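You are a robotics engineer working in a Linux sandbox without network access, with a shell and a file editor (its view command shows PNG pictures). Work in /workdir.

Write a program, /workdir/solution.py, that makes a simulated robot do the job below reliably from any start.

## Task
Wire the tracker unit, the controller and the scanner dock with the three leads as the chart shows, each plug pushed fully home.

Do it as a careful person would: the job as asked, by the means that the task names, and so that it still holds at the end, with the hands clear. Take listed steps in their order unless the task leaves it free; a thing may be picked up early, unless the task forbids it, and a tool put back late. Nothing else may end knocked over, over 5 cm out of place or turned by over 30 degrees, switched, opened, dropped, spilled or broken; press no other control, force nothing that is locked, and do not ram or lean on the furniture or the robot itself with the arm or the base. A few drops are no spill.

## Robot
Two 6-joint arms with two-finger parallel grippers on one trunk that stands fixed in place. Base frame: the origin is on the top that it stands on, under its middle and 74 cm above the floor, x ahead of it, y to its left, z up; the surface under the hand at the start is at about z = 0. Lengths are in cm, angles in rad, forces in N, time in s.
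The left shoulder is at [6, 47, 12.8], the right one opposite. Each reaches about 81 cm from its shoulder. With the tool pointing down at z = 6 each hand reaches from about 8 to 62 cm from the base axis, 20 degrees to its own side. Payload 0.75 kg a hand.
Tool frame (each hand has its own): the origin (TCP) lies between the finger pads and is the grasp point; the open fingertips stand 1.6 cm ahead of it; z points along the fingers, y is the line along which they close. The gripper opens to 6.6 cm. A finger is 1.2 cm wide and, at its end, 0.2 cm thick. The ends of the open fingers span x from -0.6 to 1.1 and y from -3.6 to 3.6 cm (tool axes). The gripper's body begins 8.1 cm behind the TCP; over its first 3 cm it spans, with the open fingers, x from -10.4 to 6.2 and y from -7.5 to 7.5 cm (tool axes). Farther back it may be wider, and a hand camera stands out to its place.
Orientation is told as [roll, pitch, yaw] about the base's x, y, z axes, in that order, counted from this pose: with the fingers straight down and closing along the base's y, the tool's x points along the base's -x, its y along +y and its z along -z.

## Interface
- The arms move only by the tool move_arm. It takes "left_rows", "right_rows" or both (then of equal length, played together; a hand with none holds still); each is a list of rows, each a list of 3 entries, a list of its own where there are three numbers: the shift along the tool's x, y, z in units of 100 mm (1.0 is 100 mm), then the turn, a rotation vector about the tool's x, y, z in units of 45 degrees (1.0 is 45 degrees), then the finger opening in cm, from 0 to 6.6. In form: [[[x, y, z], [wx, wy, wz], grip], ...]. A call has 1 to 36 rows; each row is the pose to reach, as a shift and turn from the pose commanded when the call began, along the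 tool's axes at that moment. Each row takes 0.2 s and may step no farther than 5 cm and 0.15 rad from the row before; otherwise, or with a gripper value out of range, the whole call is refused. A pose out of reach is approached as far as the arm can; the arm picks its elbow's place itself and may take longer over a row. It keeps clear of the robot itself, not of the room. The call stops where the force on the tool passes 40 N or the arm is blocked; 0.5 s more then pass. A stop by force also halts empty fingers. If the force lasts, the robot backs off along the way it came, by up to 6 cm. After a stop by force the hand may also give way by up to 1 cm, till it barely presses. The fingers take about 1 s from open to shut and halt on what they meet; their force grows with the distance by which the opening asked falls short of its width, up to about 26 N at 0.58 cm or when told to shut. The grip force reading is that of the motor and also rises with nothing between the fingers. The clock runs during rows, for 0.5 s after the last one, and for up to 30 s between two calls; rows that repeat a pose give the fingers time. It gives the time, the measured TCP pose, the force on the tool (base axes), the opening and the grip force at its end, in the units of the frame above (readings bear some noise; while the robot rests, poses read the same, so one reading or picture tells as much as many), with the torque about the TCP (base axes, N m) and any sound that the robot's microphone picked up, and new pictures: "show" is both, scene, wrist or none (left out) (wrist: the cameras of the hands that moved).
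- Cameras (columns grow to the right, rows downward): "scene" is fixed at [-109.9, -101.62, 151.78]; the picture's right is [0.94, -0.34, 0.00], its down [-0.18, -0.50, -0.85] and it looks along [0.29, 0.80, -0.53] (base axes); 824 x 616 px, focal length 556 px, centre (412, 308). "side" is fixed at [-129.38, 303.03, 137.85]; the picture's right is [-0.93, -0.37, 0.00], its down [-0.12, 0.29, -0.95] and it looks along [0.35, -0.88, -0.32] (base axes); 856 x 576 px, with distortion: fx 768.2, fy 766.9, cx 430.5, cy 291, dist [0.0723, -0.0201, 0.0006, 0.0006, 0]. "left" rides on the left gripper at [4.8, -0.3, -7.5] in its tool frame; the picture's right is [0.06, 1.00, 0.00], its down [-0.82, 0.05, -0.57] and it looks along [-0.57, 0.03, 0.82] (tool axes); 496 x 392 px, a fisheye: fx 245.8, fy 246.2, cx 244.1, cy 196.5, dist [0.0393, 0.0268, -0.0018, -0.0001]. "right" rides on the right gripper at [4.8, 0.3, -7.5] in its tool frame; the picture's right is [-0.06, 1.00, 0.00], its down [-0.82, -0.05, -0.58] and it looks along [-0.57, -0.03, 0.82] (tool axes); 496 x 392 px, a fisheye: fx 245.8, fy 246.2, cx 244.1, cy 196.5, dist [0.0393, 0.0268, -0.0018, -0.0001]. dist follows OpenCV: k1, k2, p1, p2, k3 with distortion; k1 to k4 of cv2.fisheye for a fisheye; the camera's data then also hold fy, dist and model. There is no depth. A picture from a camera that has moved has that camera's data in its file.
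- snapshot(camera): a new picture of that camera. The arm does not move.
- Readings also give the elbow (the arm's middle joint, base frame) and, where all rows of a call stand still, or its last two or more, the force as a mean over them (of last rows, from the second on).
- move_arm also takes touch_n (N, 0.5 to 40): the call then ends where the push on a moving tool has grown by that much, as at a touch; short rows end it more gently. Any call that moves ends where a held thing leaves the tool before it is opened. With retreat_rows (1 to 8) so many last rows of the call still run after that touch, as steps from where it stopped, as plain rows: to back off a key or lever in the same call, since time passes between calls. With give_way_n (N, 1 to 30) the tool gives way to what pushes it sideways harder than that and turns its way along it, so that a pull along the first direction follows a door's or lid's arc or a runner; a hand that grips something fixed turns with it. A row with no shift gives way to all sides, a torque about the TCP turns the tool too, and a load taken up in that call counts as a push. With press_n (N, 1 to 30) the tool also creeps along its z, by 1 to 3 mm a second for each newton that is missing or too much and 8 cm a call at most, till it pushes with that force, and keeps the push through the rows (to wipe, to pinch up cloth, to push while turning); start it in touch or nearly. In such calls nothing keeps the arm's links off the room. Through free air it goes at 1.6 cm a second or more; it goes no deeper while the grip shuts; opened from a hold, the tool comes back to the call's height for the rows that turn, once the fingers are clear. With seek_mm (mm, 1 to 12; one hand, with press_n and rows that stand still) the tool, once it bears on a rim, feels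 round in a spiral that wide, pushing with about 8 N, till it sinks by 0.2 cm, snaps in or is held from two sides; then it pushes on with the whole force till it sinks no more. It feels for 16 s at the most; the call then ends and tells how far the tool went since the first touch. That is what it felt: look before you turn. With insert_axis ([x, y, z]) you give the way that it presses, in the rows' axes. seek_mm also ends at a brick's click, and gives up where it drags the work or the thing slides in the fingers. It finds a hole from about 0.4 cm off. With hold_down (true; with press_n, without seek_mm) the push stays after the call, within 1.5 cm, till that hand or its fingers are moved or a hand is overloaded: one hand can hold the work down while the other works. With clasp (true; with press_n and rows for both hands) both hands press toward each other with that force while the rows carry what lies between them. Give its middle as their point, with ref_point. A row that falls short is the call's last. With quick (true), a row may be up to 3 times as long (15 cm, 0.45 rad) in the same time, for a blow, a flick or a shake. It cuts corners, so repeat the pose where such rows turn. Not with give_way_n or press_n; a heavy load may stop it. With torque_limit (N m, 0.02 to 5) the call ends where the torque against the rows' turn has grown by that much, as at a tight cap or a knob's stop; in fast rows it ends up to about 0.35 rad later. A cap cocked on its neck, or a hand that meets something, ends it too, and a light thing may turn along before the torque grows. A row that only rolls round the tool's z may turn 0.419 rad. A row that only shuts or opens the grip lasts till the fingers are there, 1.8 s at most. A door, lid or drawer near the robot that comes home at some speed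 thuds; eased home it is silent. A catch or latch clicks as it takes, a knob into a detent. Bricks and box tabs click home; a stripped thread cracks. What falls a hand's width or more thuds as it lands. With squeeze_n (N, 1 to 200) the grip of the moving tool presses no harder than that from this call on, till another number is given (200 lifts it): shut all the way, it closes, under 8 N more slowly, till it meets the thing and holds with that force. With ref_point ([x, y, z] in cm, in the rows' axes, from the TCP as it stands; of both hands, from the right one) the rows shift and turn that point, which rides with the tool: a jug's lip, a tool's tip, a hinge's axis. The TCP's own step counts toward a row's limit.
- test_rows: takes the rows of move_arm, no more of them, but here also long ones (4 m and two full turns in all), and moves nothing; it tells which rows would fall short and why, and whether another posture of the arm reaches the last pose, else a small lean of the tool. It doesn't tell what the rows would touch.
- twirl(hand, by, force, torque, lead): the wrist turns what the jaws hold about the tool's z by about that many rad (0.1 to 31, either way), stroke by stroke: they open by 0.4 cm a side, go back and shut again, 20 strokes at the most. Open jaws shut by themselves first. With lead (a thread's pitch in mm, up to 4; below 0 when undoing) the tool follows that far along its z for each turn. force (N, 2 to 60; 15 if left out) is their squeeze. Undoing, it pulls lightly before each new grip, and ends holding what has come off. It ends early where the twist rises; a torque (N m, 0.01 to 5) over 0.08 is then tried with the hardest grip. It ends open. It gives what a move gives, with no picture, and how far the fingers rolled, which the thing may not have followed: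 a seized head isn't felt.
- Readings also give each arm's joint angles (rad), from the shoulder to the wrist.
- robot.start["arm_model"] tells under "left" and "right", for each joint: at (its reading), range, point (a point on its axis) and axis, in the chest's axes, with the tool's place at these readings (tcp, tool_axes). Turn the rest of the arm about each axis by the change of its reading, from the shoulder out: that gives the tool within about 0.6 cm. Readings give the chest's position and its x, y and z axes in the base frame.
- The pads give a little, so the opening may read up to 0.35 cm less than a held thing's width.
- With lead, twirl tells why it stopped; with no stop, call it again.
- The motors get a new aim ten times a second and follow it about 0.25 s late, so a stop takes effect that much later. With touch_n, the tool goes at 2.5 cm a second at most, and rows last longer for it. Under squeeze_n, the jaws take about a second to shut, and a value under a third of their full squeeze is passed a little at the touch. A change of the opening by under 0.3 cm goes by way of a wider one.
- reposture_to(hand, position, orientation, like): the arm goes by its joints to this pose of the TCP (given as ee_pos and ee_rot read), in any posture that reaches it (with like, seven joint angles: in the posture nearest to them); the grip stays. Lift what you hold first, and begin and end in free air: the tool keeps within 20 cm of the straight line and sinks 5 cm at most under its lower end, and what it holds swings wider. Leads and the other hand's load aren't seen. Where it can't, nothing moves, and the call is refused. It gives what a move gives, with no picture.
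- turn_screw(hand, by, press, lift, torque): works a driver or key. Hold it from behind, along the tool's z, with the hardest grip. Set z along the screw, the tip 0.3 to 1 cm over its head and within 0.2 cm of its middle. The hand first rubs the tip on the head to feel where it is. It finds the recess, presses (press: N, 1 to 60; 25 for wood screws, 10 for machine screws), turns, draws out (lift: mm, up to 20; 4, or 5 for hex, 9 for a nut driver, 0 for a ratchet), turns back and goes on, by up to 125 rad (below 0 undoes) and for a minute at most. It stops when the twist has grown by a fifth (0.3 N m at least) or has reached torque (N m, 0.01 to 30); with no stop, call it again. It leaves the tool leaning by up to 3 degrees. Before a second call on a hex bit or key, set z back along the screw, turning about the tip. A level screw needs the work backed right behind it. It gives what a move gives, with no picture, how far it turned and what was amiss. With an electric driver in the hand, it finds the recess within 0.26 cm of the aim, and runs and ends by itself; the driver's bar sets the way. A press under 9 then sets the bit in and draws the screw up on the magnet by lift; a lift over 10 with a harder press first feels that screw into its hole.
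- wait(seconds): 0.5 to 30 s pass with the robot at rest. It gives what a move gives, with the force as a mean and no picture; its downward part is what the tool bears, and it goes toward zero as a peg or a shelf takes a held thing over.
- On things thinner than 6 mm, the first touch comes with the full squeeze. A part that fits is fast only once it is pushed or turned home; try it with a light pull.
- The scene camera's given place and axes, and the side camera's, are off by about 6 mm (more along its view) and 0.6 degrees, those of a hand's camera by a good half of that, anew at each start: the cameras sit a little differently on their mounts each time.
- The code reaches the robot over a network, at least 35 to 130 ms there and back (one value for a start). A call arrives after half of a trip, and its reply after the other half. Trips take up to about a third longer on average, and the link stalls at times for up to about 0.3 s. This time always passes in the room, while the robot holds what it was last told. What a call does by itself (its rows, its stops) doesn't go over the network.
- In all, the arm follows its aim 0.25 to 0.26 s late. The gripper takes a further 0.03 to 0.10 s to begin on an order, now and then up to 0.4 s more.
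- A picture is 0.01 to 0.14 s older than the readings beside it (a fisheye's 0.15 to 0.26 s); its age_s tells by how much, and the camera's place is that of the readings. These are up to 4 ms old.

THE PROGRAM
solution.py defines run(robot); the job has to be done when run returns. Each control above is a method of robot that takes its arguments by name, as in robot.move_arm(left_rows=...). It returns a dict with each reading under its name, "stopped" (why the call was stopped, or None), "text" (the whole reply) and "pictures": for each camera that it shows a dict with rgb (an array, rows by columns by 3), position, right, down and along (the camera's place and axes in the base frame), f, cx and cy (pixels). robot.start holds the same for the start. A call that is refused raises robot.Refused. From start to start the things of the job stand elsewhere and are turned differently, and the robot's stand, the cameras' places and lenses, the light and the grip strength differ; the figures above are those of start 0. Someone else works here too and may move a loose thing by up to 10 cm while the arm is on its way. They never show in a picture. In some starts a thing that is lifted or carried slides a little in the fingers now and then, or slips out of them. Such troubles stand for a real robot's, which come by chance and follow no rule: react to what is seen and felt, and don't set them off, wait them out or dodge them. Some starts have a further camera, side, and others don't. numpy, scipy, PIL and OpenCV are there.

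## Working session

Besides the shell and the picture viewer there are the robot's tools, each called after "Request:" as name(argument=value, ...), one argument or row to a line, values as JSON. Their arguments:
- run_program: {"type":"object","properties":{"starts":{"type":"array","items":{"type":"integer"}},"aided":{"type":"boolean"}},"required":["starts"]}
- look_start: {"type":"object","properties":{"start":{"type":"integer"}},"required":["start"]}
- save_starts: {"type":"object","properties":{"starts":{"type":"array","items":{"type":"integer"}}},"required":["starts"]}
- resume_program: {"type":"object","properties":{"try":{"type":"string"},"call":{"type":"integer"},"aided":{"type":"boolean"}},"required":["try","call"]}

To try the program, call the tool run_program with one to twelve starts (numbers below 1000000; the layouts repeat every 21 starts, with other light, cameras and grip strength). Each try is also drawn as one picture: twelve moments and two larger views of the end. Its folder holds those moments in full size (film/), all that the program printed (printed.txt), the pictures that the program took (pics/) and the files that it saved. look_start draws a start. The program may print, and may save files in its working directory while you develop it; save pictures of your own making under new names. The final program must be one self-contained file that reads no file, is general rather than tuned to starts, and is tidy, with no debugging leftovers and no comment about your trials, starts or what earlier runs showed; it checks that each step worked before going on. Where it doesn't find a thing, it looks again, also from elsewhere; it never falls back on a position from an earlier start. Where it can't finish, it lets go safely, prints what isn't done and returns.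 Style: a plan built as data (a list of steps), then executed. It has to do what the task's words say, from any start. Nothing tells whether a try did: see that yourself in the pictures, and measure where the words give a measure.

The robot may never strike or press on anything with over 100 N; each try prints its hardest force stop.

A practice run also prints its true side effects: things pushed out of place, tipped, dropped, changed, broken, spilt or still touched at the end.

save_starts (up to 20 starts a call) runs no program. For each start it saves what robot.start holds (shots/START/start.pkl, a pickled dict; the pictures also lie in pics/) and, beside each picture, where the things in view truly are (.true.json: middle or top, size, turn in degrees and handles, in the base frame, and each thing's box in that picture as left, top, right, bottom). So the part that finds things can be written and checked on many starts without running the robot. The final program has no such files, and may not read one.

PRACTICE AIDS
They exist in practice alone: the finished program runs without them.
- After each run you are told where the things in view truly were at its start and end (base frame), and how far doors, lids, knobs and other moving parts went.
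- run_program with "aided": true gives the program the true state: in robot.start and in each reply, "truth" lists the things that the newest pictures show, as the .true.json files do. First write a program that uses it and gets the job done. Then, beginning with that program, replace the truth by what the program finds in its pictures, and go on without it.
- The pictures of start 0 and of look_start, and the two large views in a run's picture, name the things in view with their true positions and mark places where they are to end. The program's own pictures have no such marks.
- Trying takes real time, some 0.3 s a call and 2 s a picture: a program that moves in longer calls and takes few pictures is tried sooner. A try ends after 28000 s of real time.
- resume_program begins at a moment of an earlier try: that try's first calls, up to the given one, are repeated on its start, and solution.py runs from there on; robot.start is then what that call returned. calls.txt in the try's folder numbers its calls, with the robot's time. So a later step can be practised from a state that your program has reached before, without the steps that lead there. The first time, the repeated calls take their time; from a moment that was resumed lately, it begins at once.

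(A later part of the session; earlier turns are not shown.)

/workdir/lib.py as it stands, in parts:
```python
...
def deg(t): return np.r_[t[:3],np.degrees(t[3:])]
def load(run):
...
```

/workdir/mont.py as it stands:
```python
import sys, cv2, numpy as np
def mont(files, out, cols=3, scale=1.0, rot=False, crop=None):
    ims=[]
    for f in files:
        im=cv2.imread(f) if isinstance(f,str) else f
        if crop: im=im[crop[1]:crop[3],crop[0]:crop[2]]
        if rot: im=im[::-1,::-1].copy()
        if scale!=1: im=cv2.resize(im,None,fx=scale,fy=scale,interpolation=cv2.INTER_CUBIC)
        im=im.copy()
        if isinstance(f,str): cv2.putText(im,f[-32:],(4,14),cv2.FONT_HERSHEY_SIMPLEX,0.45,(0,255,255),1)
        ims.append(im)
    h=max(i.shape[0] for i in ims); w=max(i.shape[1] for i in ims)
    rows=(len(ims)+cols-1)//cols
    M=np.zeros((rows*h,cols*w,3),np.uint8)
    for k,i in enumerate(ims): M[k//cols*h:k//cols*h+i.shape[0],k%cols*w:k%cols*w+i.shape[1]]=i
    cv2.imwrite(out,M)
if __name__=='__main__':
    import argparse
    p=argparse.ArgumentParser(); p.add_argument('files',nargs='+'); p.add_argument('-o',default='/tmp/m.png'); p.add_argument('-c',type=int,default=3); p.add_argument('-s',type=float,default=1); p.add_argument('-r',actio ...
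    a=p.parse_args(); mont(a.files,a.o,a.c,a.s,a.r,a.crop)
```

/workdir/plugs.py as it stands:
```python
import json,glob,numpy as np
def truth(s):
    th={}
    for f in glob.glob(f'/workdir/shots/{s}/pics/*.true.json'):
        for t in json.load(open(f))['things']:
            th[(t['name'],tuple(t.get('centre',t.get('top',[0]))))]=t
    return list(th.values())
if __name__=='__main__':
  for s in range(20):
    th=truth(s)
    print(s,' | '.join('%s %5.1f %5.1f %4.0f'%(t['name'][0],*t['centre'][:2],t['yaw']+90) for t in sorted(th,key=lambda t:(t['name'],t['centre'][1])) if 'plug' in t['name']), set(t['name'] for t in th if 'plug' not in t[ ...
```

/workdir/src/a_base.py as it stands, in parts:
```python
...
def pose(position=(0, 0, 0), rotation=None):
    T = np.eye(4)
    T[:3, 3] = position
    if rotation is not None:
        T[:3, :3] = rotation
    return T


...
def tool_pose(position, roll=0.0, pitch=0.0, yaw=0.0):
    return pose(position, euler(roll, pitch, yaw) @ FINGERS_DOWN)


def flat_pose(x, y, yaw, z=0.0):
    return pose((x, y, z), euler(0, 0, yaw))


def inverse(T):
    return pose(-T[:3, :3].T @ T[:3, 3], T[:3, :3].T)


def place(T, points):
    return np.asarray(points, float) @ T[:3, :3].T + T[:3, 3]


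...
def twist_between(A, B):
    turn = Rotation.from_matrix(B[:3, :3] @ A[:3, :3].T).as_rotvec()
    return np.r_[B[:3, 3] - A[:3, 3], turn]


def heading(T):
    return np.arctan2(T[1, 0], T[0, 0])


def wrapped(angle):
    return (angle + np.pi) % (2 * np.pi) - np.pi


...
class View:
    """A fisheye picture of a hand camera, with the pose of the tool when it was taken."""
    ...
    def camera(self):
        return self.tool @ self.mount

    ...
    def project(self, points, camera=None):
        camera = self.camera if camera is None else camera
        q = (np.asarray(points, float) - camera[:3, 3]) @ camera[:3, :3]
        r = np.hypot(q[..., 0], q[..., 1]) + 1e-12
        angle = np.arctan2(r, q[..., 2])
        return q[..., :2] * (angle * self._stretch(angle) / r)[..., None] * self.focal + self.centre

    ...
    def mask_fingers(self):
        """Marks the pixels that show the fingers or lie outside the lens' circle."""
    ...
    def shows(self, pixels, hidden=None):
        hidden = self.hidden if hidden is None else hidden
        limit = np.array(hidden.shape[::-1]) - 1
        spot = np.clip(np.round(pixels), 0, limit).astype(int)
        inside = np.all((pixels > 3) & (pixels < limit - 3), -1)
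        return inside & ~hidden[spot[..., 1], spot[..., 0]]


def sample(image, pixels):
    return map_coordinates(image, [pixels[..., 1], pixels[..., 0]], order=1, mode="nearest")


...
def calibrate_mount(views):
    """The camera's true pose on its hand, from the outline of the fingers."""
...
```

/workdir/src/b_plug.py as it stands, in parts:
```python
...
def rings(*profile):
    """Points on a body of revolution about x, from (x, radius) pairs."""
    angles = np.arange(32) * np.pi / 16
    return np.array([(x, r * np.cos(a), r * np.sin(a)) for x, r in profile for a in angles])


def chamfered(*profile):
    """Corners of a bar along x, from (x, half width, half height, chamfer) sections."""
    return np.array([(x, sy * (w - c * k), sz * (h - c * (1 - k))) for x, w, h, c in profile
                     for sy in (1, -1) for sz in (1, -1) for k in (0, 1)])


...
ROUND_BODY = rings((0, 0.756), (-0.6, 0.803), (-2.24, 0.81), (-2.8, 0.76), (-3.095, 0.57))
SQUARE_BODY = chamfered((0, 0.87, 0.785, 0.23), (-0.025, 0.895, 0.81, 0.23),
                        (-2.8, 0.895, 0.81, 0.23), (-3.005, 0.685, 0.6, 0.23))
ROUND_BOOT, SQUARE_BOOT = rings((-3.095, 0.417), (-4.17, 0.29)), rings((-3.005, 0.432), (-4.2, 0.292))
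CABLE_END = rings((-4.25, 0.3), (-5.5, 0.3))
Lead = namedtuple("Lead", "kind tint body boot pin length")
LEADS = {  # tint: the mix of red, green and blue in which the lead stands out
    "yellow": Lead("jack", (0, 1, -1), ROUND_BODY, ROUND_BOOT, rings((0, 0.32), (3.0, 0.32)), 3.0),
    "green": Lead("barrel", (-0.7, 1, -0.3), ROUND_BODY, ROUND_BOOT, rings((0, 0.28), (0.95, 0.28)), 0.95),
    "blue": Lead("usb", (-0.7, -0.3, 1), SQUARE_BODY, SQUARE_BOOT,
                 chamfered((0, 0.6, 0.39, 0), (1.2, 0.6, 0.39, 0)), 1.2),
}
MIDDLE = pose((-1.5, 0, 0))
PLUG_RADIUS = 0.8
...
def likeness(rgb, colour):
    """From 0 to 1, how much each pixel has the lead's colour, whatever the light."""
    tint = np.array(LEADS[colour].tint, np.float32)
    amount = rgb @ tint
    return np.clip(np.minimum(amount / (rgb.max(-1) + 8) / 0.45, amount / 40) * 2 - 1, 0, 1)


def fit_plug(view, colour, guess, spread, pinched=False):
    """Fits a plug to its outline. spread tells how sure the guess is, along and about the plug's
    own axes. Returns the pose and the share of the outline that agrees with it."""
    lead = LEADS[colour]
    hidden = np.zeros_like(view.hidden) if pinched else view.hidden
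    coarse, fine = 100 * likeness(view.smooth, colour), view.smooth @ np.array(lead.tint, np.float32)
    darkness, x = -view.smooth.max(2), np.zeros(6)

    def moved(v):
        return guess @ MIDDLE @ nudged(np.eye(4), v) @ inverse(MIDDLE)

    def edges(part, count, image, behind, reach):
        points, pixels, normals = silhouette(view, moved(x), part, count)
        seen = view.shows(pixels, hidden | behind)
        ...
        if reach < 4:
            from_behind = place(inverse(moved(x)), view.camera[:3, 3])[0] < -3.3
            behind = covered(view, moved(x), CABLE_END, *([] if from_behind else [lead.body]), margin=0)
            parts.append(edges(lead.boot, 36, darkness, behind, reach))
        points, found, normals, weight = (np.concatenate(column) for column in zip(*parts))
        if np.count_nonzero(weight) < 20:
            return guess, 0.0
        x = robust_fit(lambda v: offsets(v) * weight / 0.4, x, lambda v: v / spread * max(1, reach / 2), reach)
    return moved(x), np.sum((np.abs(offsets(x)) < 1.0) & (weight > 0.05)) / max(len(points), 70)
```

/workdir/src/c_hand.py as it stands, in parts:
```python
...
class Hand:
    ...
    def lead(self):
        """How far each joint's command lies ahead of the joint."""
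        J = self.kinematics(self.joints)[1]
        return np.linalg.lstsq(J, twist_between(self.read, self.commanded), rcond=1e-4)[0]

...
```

```bash
cd /workdir; python3 - <<'E'
import pickle,glob,re,collections
seen=collections.OrderedDict()
for f in sorted(glob.glob('runs/*/log.pkl')):
    try: st,log=pickle.load(open(f,'rb'))
    except Exception as e: print(f,e); continue
    for e in log:
        if len(e)!=3: continue
        n,k,r=e
        if isinstance(r,str): seen.setdefault('REF'+r[:30],(f,n,r)); continue
        lines=[l for l in r['text'].split('\n') if not re.match(r'(time_s|left_|right_|chest)',l)]
        key=n+re.sub(r'[-\d\.]+','#',' '.join(lines))[:110]
        seen.setdefault(key,(f,n,[x for x in k if 'rows' not in x],r['stopped'],[x for x in r if not re.match(r'(time_s|left_|right_|chest)',x)],' / '.join(lines)[:700]))
for v in seen.values(): print(v,'\n')
E
```

```text
('runs/005_start1/log.pkl', 'move_arm', [], None, ['stopped', 'text', "right joints allow a turn about the tool's z of", 'head pan, tilt', 'truth', 'pictures'], "right joints allow a turn about the tool's z of: [2.443, -3.665] / head pan, tilt: [0.134, 1.201]") 

('runs/005_start1/log.pkl', 'move_arm', [], None, ['stopped', 'text', "left joints allow a turn about the tool's z of", 'head pan, tilt', 'truth', 'pictures'], "left joints allow a turn about the tool's z of: [4.363, -1.745] / head pan, tilt: [0.134, 1.201]") 

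('runs/005_start1/log.pkl', 'snapshot', ['camera'], None, ['stopped', 'text', 'taken', 'truth', 'pictures'], 'taken') 

('runs/005_start1/log.pkl', 'move_arm', [], None, ['stopped', 'text', 'left hand out of reach, approached as far as the arm can', "left joints allow a turn about the tool's z of", 'head pan, tilt', 'truth', 'pictures'], "left hand out of reach, approached as far as the arm can: row 4 (row 4: the arm would meet the robot's body; short by 2.2 cm and 0.0 rad) / left joints allow a turn about the tool's z of: [0.873, 0.0] / head pan, tilt: [0.134, 1.201]") 

('runs/005_start1/log.pkl', 'move_arm', 'row 1 steps farther than a row can; nothing moved') 

('runs/006_start1/log.pkl', 'test_rows', [], None, ['stopped', 'text', 'left hand would fall short', 'pictures'], "left hand would fall short: row 16, 17, 18, 19, 20, 21, 22, 23, 24, 25, 26, 27, 28, 29, 30, 31, 32, 33, 34, 35, 36 (row 16: the arm would meet the robot's body; short by 0.6 cm and 0.0 rad; no clear posture reaches the last pose from here)") 

('runs/006_start1/log.pkl', 'test_rows', [], None, ['stopped', 'text', 'left hand would fall short', 'pictures'], "left hand would fall short: row 15, 16, 17, 18, 19, 20, 21, 22, 23, 24, 25, 26, 27, 28, 29, 30, 31, 32, 33, 34, 35, 36 (row 15: the arm would meet the robot's body; short by 0.6 cm and 0.0 rad; no clear posture reaches the last pose from here)") 

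('runs/006_start1/log.pkl', 'test_rows', [], None, ['stopped', 'text', 'left hand would fall short', 'pictures'], "left hand would fall short: row 12, 13, 14, 15, 16, 17, 18, 19, 20, 21, 22, 23, 24, 25, 26, 27, 28, 29, 30, 31, 32, 33, 34, 35, 36 (row 12: the arm would meet the robot's body; short by 0.4 cm and 0.0 rad; no clear posture reaches the last pose from here)") 

('runs/006_start1/log.pkl', 'test_rows', [], None, ['stopped', 'text', 'left hand would fall short', 'pictures'], "left hand would fall short: row 11, 12, 13, 14, 15, 16, 17, 18, 19, 20, 21, 22, 23, 24, 25, 26, 27, 28, 29, 30, 31, 32, 33, 34, 35, 36 (row 11: the arm would meet the robot's body; short by 0.4 cm and 0.0 rad; no clear posture reaches the last pose from here)") 

('runs/006_start1/log.pkl', 'test_rows', [], None, ['stopped', 'text', 'left hand would fall short', 'pictures'], "left hand would fall short: row 13, 14, 15, 16, 17, 18, 19, 20, 21, 22, 23, 24, 25, 26, 27, 28, 29, 30, 31, 32, 33, 34, 35, 36 (row 13: the arm would meet the robot's body; short by 0.6 cm and 0.0 rad; no clear posture reaches the last pose from here)") 

('runs/006_start1/log.pkl', 'test_rows', [], None, ['stopped', 'text', 'left hand would fall short', 'pictures'], "left hand would fall short: row 14, 15, 16, 17, 18, 19, 20, 21, 22, 23, 24, 25, 26, 27, 28, 29, 30, 31, 32, 33, 34, 35, 36 (row 14: the arm would meet the robot's body; short by 0.5 cm and 0.0 rad; no clear posture reaches the last pose from here)") 

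('runs/006_start1/log.pkl', 'test_rows', [], None, ['stopped', 'text', 'left hand would fall short', 'pictures'], "left hand would fall short: row 19, 20, 21, 22, 23, 24, 25, 26, 27, 28, 29, 30, 31, 32, 33, 34, 35, 36 (row 19: the arm would meet the robot's body; short by 0.6 cm and 0.0 rad; no clear posture reaches the last pose from here)") 

('runs/006_start1/log.pkl', 'test_rows', [], None, ['stopped', 'text', 'left hand would fall short', 'pictures'], "left hand would fall short: row 17, 18, 19, 20, 21, 22, 23, 24, 25, 26, 27, 28, 29, 30, 31, 32, 33, 34, 35, 36 (row 17: the arm would meet the robot's body; short by 0.3 cm and 0.0 rad; no clear posture reaches the last pose from here)") 

('runs/006_start1/log.pkl', 'test_rows', [], None, ['stopped', 'text', 'left hand would fall short', 'pictures'], "left hand would fall short: row 18, 19, 20, 21, 22, 23, 24, 25, 26, 27, 28, 29, 30, 31, 32, 33, 34, 35, 36 (row 18: the arm would meet the robot's body; short by 0.4 cm and 0.0 rad; no clear posture reaches the last pose from here)") 

('runs/006_start1/log.pkl', 'test_rows', [], None, ['stopped', 'text', 'left hand would fall short', 'pictures'], "left hand would fall short: row 21, 22, 23, 24, 25, 26, 27, 28, 29, 30, 31, 32, 33, 34, 35, 36 (row 21: the arm would meet the robot's body; short by 0.6 cm and 0.0 rad; no clear posture reaches the last pose from here)") 

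('runs/006_start1/log.pkl', 'test_rows', [], None, ['stopped', 'text', 'left hand would fall short', 'pictures'], "left hand would fall short: row 24, 25, 26, 27, 28, 29, 30, 31, 32, 33, 34, 35, 36 (row 24: the arm would meet the robot's body; short by 0.4 cm and 0.0 rad; no clear posture reaches the last pose from here)") 

('runs/006_start1/log.pkl', 'test_rows', [], None, ['stopped', 'text', 'left hand would fall short', 'pictures'], "left hand would fall short: row 25, 26, 27, 28, 29, 30, 31, 32, 33, 34, 35, 36 (row 25: the arm would meet the robot's body; short by 0.7 cm and 0.0 rad; no clear posture reaches the last pose from here)") 

('runs/006_start1/log.pkl', 'test_rows', [], None, ['stopped', 'text', 'left hand would fall short', 'pictures'], "left hand would fall short: row 20, 21, 22, 23, 24, 25, 26, 27, 28, 29, 30, 31, 32, 33, 34, 35, 36 (row 20: the arm would meet the robot's body; short by 0.3 cm and 0.0 rad; no clear posture reaches the last pose from here)") 

('runs/006_start1/log.pkl', 'test_rows', [], None, ['stopped', 'text', 'left hand would fall short', 'pictures'], "left hand would fall short: row 23, 24, 25, 26, 27, 28, 29, 30, 31, 32, 33, 34, 35, 36 (row 23: the arm would meet the robot's body; short by 0.7 cm and 0.0 rad; no clear posture reaches the last pose from here)") 

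('runs/006_start1/log.pkl', 'test_rows', [], None, ['stopped', 'text', 'left hand would fall short', 'pictures'], "left hand would fall short: row 26, 27, 28, 29, 30, 31, 32, 33, 34, 35, 36 (row 26: the arm would meet the robot's body; short by 0.6 cm and 0.0 rad; no clear posture reaches the last pose from here)") 

('runs/006_start1/log.pkl', 'test_rows', [], None, ['stopped', 'text', 'left hand would fall short', 'pictures'], "left hand would fall short: row 22, 23, 24, 25, 26, 27, 28, 29, 30, 31, 32, 33, 34, 35, 36 (row 22: the arm would meet the robot's body; short by 0.5 cm and 0.0 rad; no clear posture reaches the last pose from here)") 

('runs/006_start1/log.pkl', 'test_rows', [], None, ['stopped', 'text', 'left hand would fall short', 'pictures'], "left hand would fall short: row 27, 28, 29, 30, 31, 32, 33, 34, 35, 36 (row 27: the arm would meet the robot's body; short by 0.3 cm and 0.0 rad; no clear posture reaches the last pose from here)") 

('runs/006_start1/log.pkl', 'test_rows', [], None, ['stopped', 'text', 'left hand would fall short', 'pictures'], "left hand would fall short: row 28, 29, 30, 31, 32, 33, 34, 35, 36 (row 28: the arm would meet the robot's body; short by 0.6 cm and 0.0 rad; no clear posture reaches the last pose from here)") 

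('runs/006_start1/log.pkl', 'test_rows', [], None, ['stopped', 'text', 'left hand would fall short', 'pictures'], "left hand would fall short: row 29, 30, 31, 32, 33, 34, 35, 36 (row 29: the arm would meet the robot's body; short by 0.7 cm and 0.0 rad; no clear posture reaches the last pose from here)") 

('runs/006_start1/log.pkl', 'test_rows', [], None, ['stopped', 'text', 'left hand would fall short', 'pictures'], "left hand would fall short: row 30, 31, 32, 33, 34, 35, 36 (row 30: the arm would meet the robot's body; short by 0.5 cm and 0.0 rad; no clear posture reaches the last pose from here)") 

('runs/006_start1/log.pkl', 'test_rows', [], None, ['stopped', 'text', 'left hand would fall short', 'pictures'], "left hand would fall short: row 31, 32, 33, 34, 35, 36 (row 31: the arm would meet the robot's body; short by 0.4 cm and 0.0 rad; no clear posture reaches the last pose from here)") 

('runs/006_start1/log.pkl', 'test_rows', [], None, ['stopped', 'text', 'left hand would fall short', 'pictures'], "left hand would fall short: row 32, 33, 34, 35, 36 (row 32: the arm would meet the robot's body; short by 0.4 cm and 0.0 rad; no clear posture reaches the last pose from here)") 

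('runs/006_start1/log.pkl', 'test_rows', [], None, ['stopped', 'text', 'left hand would fall short', 'pictures'], "left hand would fall short: row 35, 36 (row 35: the arm would meet the robot's body; short by 0.5 cm and 0.0 rad; no clear posture reaches the last pose from here)") 

('runs/006_start1/log.pkl', 'test_rows', [], None, ['stopped', 'text', 'left hand would fall short', 'pictures'], "left hand would fall short: row 33, 34, 35, 36 (row 33: the arm would meet the robot's body; short by 0.8 cm and 0.0 rad; no clear posture reaches the last pose from here)") 

('runs/006_start1/log.pkl', 'test_rows', [], None, ['stopped', 'text', 'left hand would fall short', 'pictures'], "left hand would fall short: row 36 (row 36: the arm would meet the robot's body; short by 0.7 cm and 0.0 rad; no clear posture reaches the last pose from here)") 

('runs/006_start1/log.pkl', 'test_rows', [], None, ['stopped', 'text', 'left hand would fall short', 'pictures'], 'left hand would fall short: row 1, 32, 33, 34, 35, 36 (row 1: joint 2 at its end (1 is at the shoulder); short by 0.5 cm and 0.0 rad; no clear posture reaches the last pose from here)') 

('runs/007_start5/log.pkl', 'move_arm', [], None, ['stopped', 'text', "right joints allow a turn about the tool's z of", 'truth', 'pictures'], "right joints allow a turn about the tool's z of: [2.443, -3.665]") 

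('runs/007_start5/log.pkl', 'move_arm', [], None, ['stopped', 'text', "left joints allow a turn about the tool's z of", 'truth', 'pictures'], "left joints allow a turn about the tool's z of: [4.363, -1.745]") 

('runs/007_start5/log.pkl', 'move_arm', [], 'stopped in row 1 (left hand): the held thing left the tool; the commanded pose is now the measured one', ['stopped', 'text', "left joints allow a turn about the tool's z of", 'stopped in row 1 (left hand)', 'truth', 'pictures'], "left joints allow a turn about the tool's z of: [3.491, -2.618] / stopped in row 1 (left hand): the held thing left the tool; the commanded pose is now the measured one") 

('runs/010_start5/log.pkl', 'move_arm', [], 'stopped in row 10 (left hand): the force on the tool passed its limit at 40 N (the readings are from after the stop); the commanded pose is now the measured one', ['stopped', 'text', "left joints allow a turn about the tool's z of", 'stops so far', 'stopped in row 10 (left hand)', 'truth', 'pictures'], "left joints allow a turn about the tool's z of: [5.061, -1.047] / stops so far: 1, the hardest at 40 N / stopped in row 10 (left hand): the force on the tool passed its limit at 40 N (the readings are from after the stop); the commanded pose is now the measured one") 

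('runs/010_start5/log.pkl', 'move_arm', [], None, ['stopped', 'text', "left joints allow a turn about the tool's z of", 'stops so far', 'truth', 'pictures'], "left joints allow a turn about the tool's z of: [3.84, -2.269] / stops so far: 2, the hardest at 59 N") 

('runs/010_start5/log.pkl', 'move_arm', [], None, ['stopped', 'text', "right joints allow a turn about the tool's z of", 'stops so far', 'truth', 'pictures'], "right joints allow a turn about the tool's z of: [1.571, -4.363] / stops so far: 4, the hardest at 59 N") 

('runs/010_start5/log.pkl', 'move_arm', [], None, ['stopped', 'text', 'right hand out of reach, approached as far as the arm can', "right joints allow a turn about the tool's z of", 'stops so far', 'truth', 'pictures'], "right hand out of reach, approached as far as the arm can: row 8 (row 8: joint 6 at its end (1 is at the shoulder); short by 0.3 cm and 0.105 rad) / right joints allow a turn about the tool's z of: [0.0, -6.109] / stops so far: 4, the hardest at 59 N") 

('runs/011_start5/log.pkl', 'move_arm', ['press_n', 'insert_axis', 'seek_mm'], 'stopped in row 3 (left hand): it sank and bears again, or is held from two sides; the commanded pose is now the measured one', ['stopped', 'text', "left joints allow a turn about the tool's z of", 'the left tool went since the first touch', 'heard', 'stopped in row 3 (left hand)', 'truth', 'pictures'], "left joints allow a turn about the tool's z of: [3.84, -2.269] / the left tool went since the first touch: [0.67, 0.08, -0.02] / heard: snap / stopped in row 3 (left hand): it sank and bears again, or is held from two sides; the commanded pose is now the measured one") 

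('runs/011_start5/log.pkl', 'move_arm', ['press_n', 'insert_axis', 'seek_mm'], 'stopped in row 3 (right hand): it sank and bears again, or is held from two sides; the commanded pose is now the measured one', ['stopped', 'text', "right joints allow a turn about the tool's z of", 'the right tool went since the first touch', 'stopped in row 3 (right hand)', 'truth', 'pictures'], "right joints allow a turn about the tool's z of: [2.094, -4.014] / the right tool went since the first touch: [1.67, 0.04, -0.11] / stopped in row 3 (right hand): it sank and bears again, or is held from two sides; the commanded pose is now the measured one") 

('runs/011_start5/log.pkl', 'move_arm', ['press_n', 'insert_axis', 'seek_mm'], 'stopped in row 3 (right hand): it sank and bears again, or is held from two sides; the commanded pose is now the measured one', ['stopped', 'text', "right joints allow a turn about the tool's z of", 'the right tool went since the first touch', 'heard', 'stopped in row 3 (right hand)', 'truth', 'pictures'], "right joints allow a turn about the tool's z of: [1.745, -4.189] / the right tool went since the first touch: [0.83, -0.08, 0.03] / heard: snap / stopped in row 3 (right hand): it sank and bears again, or is held from two sides; the commanded pose is now the measured one") 
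```

```bash
cd /workdir; python3 - <<'E'
from lib import *
for run in ('005_start1','010_start5'):
    st,log=pickle.load(open(f'runs/{run}/log.pkl','rb'))
    for h in ('left','right'):
        C=tool_pose(st[h+'_ee_pos'],*st[h+'_ee_rot']); n_=0
        for i,(n,k,r) in enumerate(log):
            if n!='move_arm' or isinstance(r,str) or h+'_rows' not in k: continue
            row=k[h+'_rows'][-1]
            C=C@pose(np.array(row[0])*10,cv2.Rodrigues(np.array(row[1],float)*np.pi/4)[0])
            R=tool_pose(r[h+'_ee_pos'],*r[h+'_ee_rot'])
            if 'out of reach' in r['text']: n_=4
            if n_: print(run,h,i,len(k[h+'_rows']),deg(twist_between(R,C)),[l for l in r['text'].split('\n') if 'reach' in l]); n_-=1
            if r['stopped']: C=R
E
cat src/exp3.py | head -40
```

```text
005_start1 left 16 6 [-0.243  0.586 -2.392  1.057  0.605  0.412] ["left hand out of reach, approached as far as the arm can: row 4 (row 4: the arm would meet the robot's body; short by 2.2 cm and 0.0 rad)"]
005_start1 left 18 4 [-0.291  1.155 -5.422  1.351  0.609  0.591] ["left hand out of reach, approached as far as the arm can: row 1 (row 1: the arm would meet the robot's body; short by 1.4 cm and 0.017 rad)"]
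005_start1 left 19 4 [-0.055  1.196 -5.483  1.454  0.32   1.26 ] []
005_start1 left 20 4 [-0.14   1.098 -5.489  1.523  0.456  1.14 ] []
005_start1 left 22 8 [-0.414  0.844 -7.4    0.661  0.405 -0.122] ["left hand out of reach, approached as far as the arm can: row 5 (row 5: the arm would meet the robot's body; short by 1.0 cm and 0.017 rad)"]
005_start1 left 23 8 [-0.566  0.949 -7.41   0.825  0.283 -0.099] []
005_start1 left 24 8 [-0.493  0.851 -7.33   0.767  0.29  -0.078] []
005_start1 left 26 3 [-0.473  0.841 -7.28   0.937  0.456 -0.024] []
010_start5 right 78 10 [-0.21  -0.036 -0.158 -0.125 -0.191 -6.936] ['right hand out of reach, approached as far as the arm can: row 8 (row 8: joint 6 at its end (1 is at the shoulder); short by 0.3 cm and 0.105 rad)']
010_start5 right 79 7 [ -1.021  -0.076   0.548  16.694  -6.711 -11.863] ['right hand out of reach, approached as far as the arm can: row 2 (row 2: joint 6 at its end (1 is at the shoulder); short by 0.4 cm and 0.07 rad)']
010_start5 right 80 17 [ -2.962  -2.688  -0.078  16.708  -6.96  -10.738] []
def exp(robot):
    bench=Bench(); H={n:Hand(robot,n,bench) for n in ('left','right')}
    H['right'].move(tool_pose((22,-35,25)))
    G=[]
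    for h in H.values():
        vs=[]
        for y in (36,20,4):
            h.move(tool_pose((20,y*h.side,16),0,-0.5)); vs.append(h.snap())
        h.move(tool_pose((22,35*h.side,25)))
        h.mount=calibrate_mount(vs); print(show(h.mount))
        for v in vs: v.mount=h.mount; v.mask_fingers()
        G.append(vs)
    bench.survey(G)
    for h,vs in zip(H.values(),G):
        for v in vs: h.learn(v)
    out=[]
    def look(h,tag):
        v=h.snap(); n=bench.locate(v,np.array([.3]*3+[.015]*3))
        if n: h.learn(v)
        print('look',len(robot.log),n,showt(v.tool),deg(h.errors[-1][1]),h.gap,h.force); out.append((tag,n,v.tool,v.mount,len(robot.log))); return v
    def one(hn,name,near):
        h=H[hn]; tr=robot.start['truth']
        t=min([t for t in tr if t['name']==name],key=lambda t:np.hypot(*(np.array(t['centre'][:2])-near)))
        print(t)
        P=flat_pose(*t['centre'][:2],np.radians(t['yaw']+90),0.8)
        h.move(P@tool_pose((0,0,14),0,-0.3),grip=6.6)
        for yaw,pitch in ((0,-0.5),(0,0),(0,0.3),(0.8,-0.2),(1.57,-0.2),(1.57,0.2),(0.8,0.2),(-0.8,0.2),(-0.8,-0.2),(-1.57,-0.2),(-1.57,0.2)):
            try:
                h.move(P@tool_pose((0,0,3.6),0,pitch,yaw)); look(h,name)
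            except Trouble as e: print(e)
        h.move(P@tool_pose((0,0,14),0,-0.3))
    one('left','blue plug',(23,35)); one('right','yellow plug',(21,-21)); one('right','green plug',(18,-3))
    pickle.dump((bench.units,out),open('out.pkl','wb'))
```

```bash
cd /workdir; cat >> src/b_plug.py <<'E'
CELL = 0.25
TABLE = np.stack(np.meshgrid(np.arange(-6, 42, CELL), np.arange(-62, 62, CELL), [PLUG_RADIUS],
                             indexing="ij"), -1)[:, :, 0]
ON_TABLE = np.array([0.5, 0.5, 0.15, 0.02, 0.05, 0.1])


def from_above(view, hidden):
    """The pixel of each cell of the table, and whether the picture shows it steeply enough."""
    pixels = view.project(TABLE)
    steep = np.linalg.norm(TABLE - view.camera[:3, 3], axis=-1) < 2.1 * view.camera[2, 3]
    return pixels, view.shows(pixels, hidden) & steep


def find_plugs(view, colour, hidden):
    """The plugs of a colour that lie on the table, as (pose, agreeing share of the outline)."""
    amount, light = likeness(view.smooth, colour) * ~hidden, view.smooth.max(2)
    pixels, shown = from_above(view, hidden)
    blobs = cv2.GaussianBlur(sample(amount, pixels) * shown, (0, 0), 0.7 / CELL)
    peaks = (blobs > 0.42) & (blobs == cv2.dilate(blobs, np.ones((19, 19), np.uint8)))
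    body = [(x, y, 0) for x in np.linspace(-2.7, -0.3, 5) for y in (-0.45, 0, 0.45)]
    around = [(x, y, 0) for x in (-2.7, -1.5, -0.3) for y in (-1.4, 1.4)] + [(0.6, 0, 0), (1.2, 0, 0)]
    boot, cable = [(-3.55, 0, 0), (-3.9, 0, 0)], [(-4.7, 0, 0), (-5.1, 0, -0.1)]
    plugs = []
    for spot in TABLE[peaks]:
        guesses = [flat_pose(spot[0] + dx, spot[1] + dy, yaw, PLUG_RADIUS) @ inverse(MIDDLE)
                   for dx in (-0.5, 0, 0.5) for dy in (-0.5, 0, 0.5) for yaw in np.arange(32) * np.pi / 16]

        def seen(image, points, poses):
            return sample(image, view.project([place(T, points) for T in poses])).mean(1)

        def score(poses):
            dark = 1 - seen(light, boot, poses) / (seen(light, around, poses) + 1)
            return (2 * seen(amount, body, poses) - seen(amount, around, poses)
                    + 0.7 * dark + 0.5 * seen(amount, cable, poses))

        first = guesses[np.argmax(score(guesses))]
        turned = first @ MIDDLE @ flat_pose(0, 0, np.pi) @ inverse(MIDDLE)
        fits = [fit_plug(view, colour, guess, ON_TABLE) for guess in (first, turned)]
        best = max(fits, key=lambda fit: fit[1] + score([fit[0]])[0])
        if best[1] > 0.5 and score([best[0]])[0] > 1.2:
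            plugs.append(best)
    return plugs


E
python3 - <<'E'
import re
s=open('/workdir/src/b_plug.py').read()
print(s[s.index('return moved(x), np.sum')-10:][:300])
E
cat > t11.py <<'E'
from lib import *
from plugs import truth
import time
for s in range(20):
    st=pickle.load(open(f'shots/{s}/start.pkl','rb')); th=truth(s)
    for h in ('left','right'):
        v=View(st['pictures'][h],tool_pose(st[h+'_ee_pos'],*st[h+'_ee_rot']),6.6); v.mount=calibrate_mount([v]); v.mask_fingers()
        out=[]; t0=time.time()
        for c in LEADS:
            tp=[flat_pose(*t['centre'][:2],np.radians(t['yaw']+90),0.8)@pose((t['size'][2]/2-LEADS[c].length,0,0)) for t in th if t['name']==c+' plug']
            fs=find_plugs(v,c,v.hidden)
            for T,q in fs:
                P=min(tp,key=lambda P:np.linalg.norm(P[:3,3]-T[:3,3]))
                out.append('%s d=%.1f a=%.0f q=%.2f'%(c[0],np.linalg.norm(P[:3,3]-T[:3,3]),np.degrees(wrapped(heading(T)-heading(P))),q))
            for P in tp:
                if v.shows(v.project(place(P,[(0,0,0),(-4,0,0)]))).all() and not any(np.linalg.norm(P[:3,3]-T[:3,3])<6 for T,q in fs): out.append('MISS %s %s'%(c[0],P[:2,3].round()))
        print(s,h[0],'%.1fs'%(time.time()-t0),' | '.join(out))
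E
python3 t11.py
```

```text
each)
    return moved(x), np.sum((np.abs(offsets(x)) < 1.0) & (weight > 0.05)) / max(len(points), 70)


CELL = 0.25
TABLE = np.stack(np.meshgrid(np.arange(-6, 42, CELL), np.arange(-62, 62, CELL), [PLUG_RADIUS],
                             indexing="ij"), -1)[:, :, 0]
ON_TABLE = np.array([0.5, 0.5,
0 l 0.6s y d=4.7 a=3 q=0.99 | y d=31.3 a=9 q=1.00 | y d=13.7 a=7 q=0.97 | g d=2.9 a=-1 q=1.00 | g d=4.5 a=-3 q=0.97 | b d=3.2 a=3 q=1.00
0 r 0.5s y d=2.6 a=-0 q=0.57 | y d=26.9 a=11 q=1.00 | y d=10.8 a=9 q=1.00 | g d=2.2 a=0 q=1.00 | g d=2.6 a=-0 q=1.00
1 l 0.4s y d=2.5 a=4 q=0.87 | y d=33.9 a=-4 q=0.64 | g d=2.2 a=0 q=0.64 | b d=1.9 a=3 q=0.87
1 r 0.1s 
2 l 0.1s 
2 r 0.1s 
3 l 0.1s 
3 r 0.2s y d=2.5 a=3 q=0.95 | b d=2.1 a=3 q=0.98
4 l 0.2s y d=2.3 a=3 q=1.00
4 r 0.2s y d=0.4 a=3 q=0.81
5 l 0.2s y d=0.7 a=-3 q=1.00 | b d=1.2 a=-0 q=0.96
5 r 0.4s y d=17.4 a=-17 q=0.89 | y d=1.6 a=2 q=1.00 | g d=0.9 a=2 q=0.89
6 l 0.2s y d=1.8 a=4 q=1.00
6 r 0.2s y d=1.4 a=-3 q=0.67
7 l 0.2s y d=2.9 a=-2 q=0.66 | b d=3.9 a=-2 q=0.73
7 r 0.6s y d=19.3 a=-10 q=1.00 | y d=32.2 a=-12 q=1.00 | y d=0.8 a=0 q=1.00 | g d=1.0 a=1 q=1.00 | g d=1.4 a=1 q=1.00 | b d=2.2 a=3 q=0.96
8 l 0.4s y d=0.7 a=7 q=0.76 | y d=34.5 a=-21 q=0.66 | g d=1.2 a=2 q=0.66 | b d=0.9 a=5 q=0.85
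8 r 0.2s y d=0.8 a=5 q=0.93
9 l 0.2s y d=1.0 a=3 q=1.00 | b d=0.8 a=3 q=0.98
9 r 0.1s 
10 l 0.6s y d=25.0 a=-23 q=0.99 | y d=2.8 a=3 q=0.99 | y d=29.8 a=-23 q=1.00 | g d=3.3 a=2 q=0.97 | g d=2.3 a=0 q=1.00
10 r 0.3s y d=32.8 a=-19 q=0.95 | y d=2.9 a=-5 q=0.99 | g d=2.2 a=4 q=0.94
11 l 0.2s y d=0.8 a=3 q=0.99
11 r 0.2s MISS y [ 32. -39.] | b d=2.2 a=-2 q=0.87
12 l 0.2s b d=2.7 a=3 q=0.80
12 r 0.1s 
13 l 0.1s 
13 r 0.2s 
14 l 0.6s y d=1.9 a=4 q=1.00 | y d=37.0 a=8 q=1.00 | y d=17.4 a=8 q=1.00 | g d=0.6 a=2 q=1.00 | g d=1.7 a=2 q=1.00 | b d=0.2 a=4 q=0.53 | b d=1.4 a=6 q=1.00
14 r 0.4s y d=15.0 a=5 q=0.99 | y d=35.5 a=5 q=1.00 | g d=1.5 a=-1 q=1.00 | g d=1.3 a=-1 q=0.99
15 l 0.6s y d=9.7 a=20 q=0.93 | y d=4.5 a=-172 q=0.75 | y d=4.0 a=1 q=0.99 | g d=3.1 a=-3 q=0.91 | b d=2.8 a=-1 q=0.77 | b d=2.2 a=-2 q=0.99
15 r 0.4s y d=6.8 a=28 q=1.00 | y d=0.4 a=3 q=0.99 | g d=0.7 a=4 q=1.00 | b d=1.8 a=5 q=0.91
16 l 0.2s y d=2.2 a=-2 q=0.99 | b d=2.5 a=0 q=0.91
16 r 0.1s 
17 l 0.1s 
17 r 0.1s 
18 l 0.1s 
18 r 0.3s y d=12.8 a=32 q=1.00 | y d=2.0 a=1 q=1.00 | g d=1.7 a=1 q=1.00
19 l 0.2s b d=1.0 a=-3 q=0.56
19 r 0.2s y d=2.4 a=-1 q=1.00 | b d=3.1 a=0 q=0.98
```

```bash
cd /workdir; python3 - <<'E'
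s=open('src/b_plug.py').read()
s=s.replace('''Lead = namedtuple("Lead", "kind tint body boot pin length")
LEADS = {  # tint: the mix of red, green and blue in which the lead stands out
    "yellow": Lead("jack", (0, 1, -1), ROUND_BODY, ROUND_BOOT, rings((0, 0.32), (3.0, 0.32)), 3.0),
    "green": Lead("barrel", (-0.7, 1, -0.3), ROUND_BODY, ROUND_BOOT, rings((0, 0.28), (0.95, 0.28)), 0.95),
    "blue": Lead("usb", (-0.7, -0.3, 1), SQUARE_BODY, SQUARE_BOOT,
                 chamfered((0, 0.6, 0.39, 0), (1.2, 0.6, 0.39, 0)), 1.2),
}''','''Lead = namedtuple("Lead", "kind tints body boot pin length")
LEADS = {  # tints: the mixes of red, green and blue in which the lead stands out
    "blue": Lead("usb", np.float32([(-0.7, -0.3, 1)]), SQUARE_BODY, SQUARE_BOOT,
                 chamfered((0, 0.6, 0.39, 0), (1.2, 0.6, 0.39, 0)), 1.2),
    "green": Lead("barrel", np.float32([(-0.7, 1, -0.3)]), ROUND_BODY, ROUND_BOOT,
                  rings((0, 0.28), (0.95, 0.28)), 0.95),
    "yellow": Lead("jack", np.float32([(0, 1, -1), (1, 0, -1)]), ROUND_BODY, ROUND_BOOT,
                   rings((0, 0.32), (3.0, 0.32)), 3.0),
}''')
s=s.replace('''    tint = np.array(LEADS[colour].tint, np.float32)
    amount = rgb @ tint
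''','''    amount = np.min(rgb @ LEADS[colour].tints.T, -1)
''')
s=s.replace("view.smooth @ np.array(lead.tint, np.float32)","view.smooth @ lead.tints[0]")
open('src/b_plug.py','w').write(s)
E
python3 t11.py
```

```text
0 l 0.4s b d=3.2 a=3 q=1.00 | g d=2.9 a=-1 q=1.00 | g d=4.5 a=-3 q=0.97 | y d=4.7 a=3 q=0.99
0 r 0.3s g d=2.2 a=0 q=1.00 | g d=2.6 a=-0 q=1.00 | y d=2.6 a=-0 q=0.57
1 l 0.3s b d=1.9 a=3 q=0.87 | g d=2.2 a=0 q=0.64 | y d=2.5 a=4 q=0.87
1 r 0.1s 
2 l 0.1s 
2 r 0.1s 
3 l 0.1s 
3 r 0.3s b d=2.1 a=3 q=0.98 | y d=2.5 a=3 q=0.95
4 l 0.2s y d=2.3 a=3 q=1.00
4 r 0.2s y d=0.4 a=3 q=0.81
5 l 0.3s b d=1.2 a=-0 q=0.96 | y d=0.7 a=-3 q=1.00
5 r 0.3s g d=0.9 a=2 q=0.89 | y d=1.6 a=2 q=1.00
6 l 0.2s y d=1.8 a=4 q=1.00
6 r 0.2s y d=1.4 a=-3 q=0.67
7 l 0.3s b d=3.9 a=-2 q=0.73 | y d=2.9 a=-2 q=0.66
7 r 0.4s b d=2.2 a=3 q=0.96 | g d=1.0 a=1 q=1.00 | g d=1.4 a=1 q=1.00 | y d=0.8 a=0 q=1.00
8 l 0.3s b d=0.9 a=5 q=0.85 | g d=1.2 a=2 q=0.66 | y d=0.7 a=7 q=0.76
8 r 0.2s y d=0.8 a=5 q=0.93
9 l 0.3s b d=0.8 a=3 q=0.98 | y d=1.0 a=3 q=1.00
9 r 0.1s 
10 l 0.4s g d=3.3 a=2 q=0.97 | g d=2.3 a=0 q=1.00 | y d=2.8 a=3 q=0.99
10 r 0.3s g d=2.2 a=4 q=0.94 | y d=2.9 a=-5 q=0.99
11 l 0.2s y d=0.8 a=3 q=0.99
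11 r 0.2s b d=2.2 a=-2 q=0.87 | MISS y [ 32. -39.]
12 l 0.2s b d=2.7 a=3 q=0.80
12 r 0.1s 
13 l 0.1s 
13 r 0.2s 
14 l 0.5s b d=0.2 a=4 q=0.53 | b d=1.4 a=6 q=1.00 | g d=0.6 a=2 q=1.00 | g d=1.7 a=2 q=1.00 | y d=1.9 a=4 q=1.00
14 r 0.2s g d=1.5 a=-1 q=1.00 | g d=1.3 a=-1 q=0.99
15 l 0.5s b d=2.8 a=-1 q=0.77 | b d=2.2 a=-2 q=0.99 | g d=3.1 a=-3 q=0.91 | y d=4.5 a=-172 q=0.75 | y d=4.0 a=1 q=0.99
15 r 0.3s b d=1.8 a=5 q=0.91 | g d=0.7 a=4 q=1.00 | y d=0.4 a=3 q=0.99
16 l 0.3s b d=2.5 a=0 q=0.91 | y d=2.2 a=-2 q=0.99
16 r 0.1s 
17 l 0.1s 
17 r 0.1s 
18 l 0.1s 
18 r 0.3s g d=1.7 a=1 q=1.00 | y d=2.0 a=1 q=1.00
19 l 0.2s b d=1.0 a=-3 q=0.56
19 r 0.3s b d=3.1 a=0 q=0.98 | y d=2.4 a=-1 q=1.00
```

```bash
cd /workdir; python3 mont.py -r -c 2 -s 1.6 -o /tmp/a.png shots/15/pics/000_left.png shots/11/pics/000_right.png
```

```text
(no output)
```

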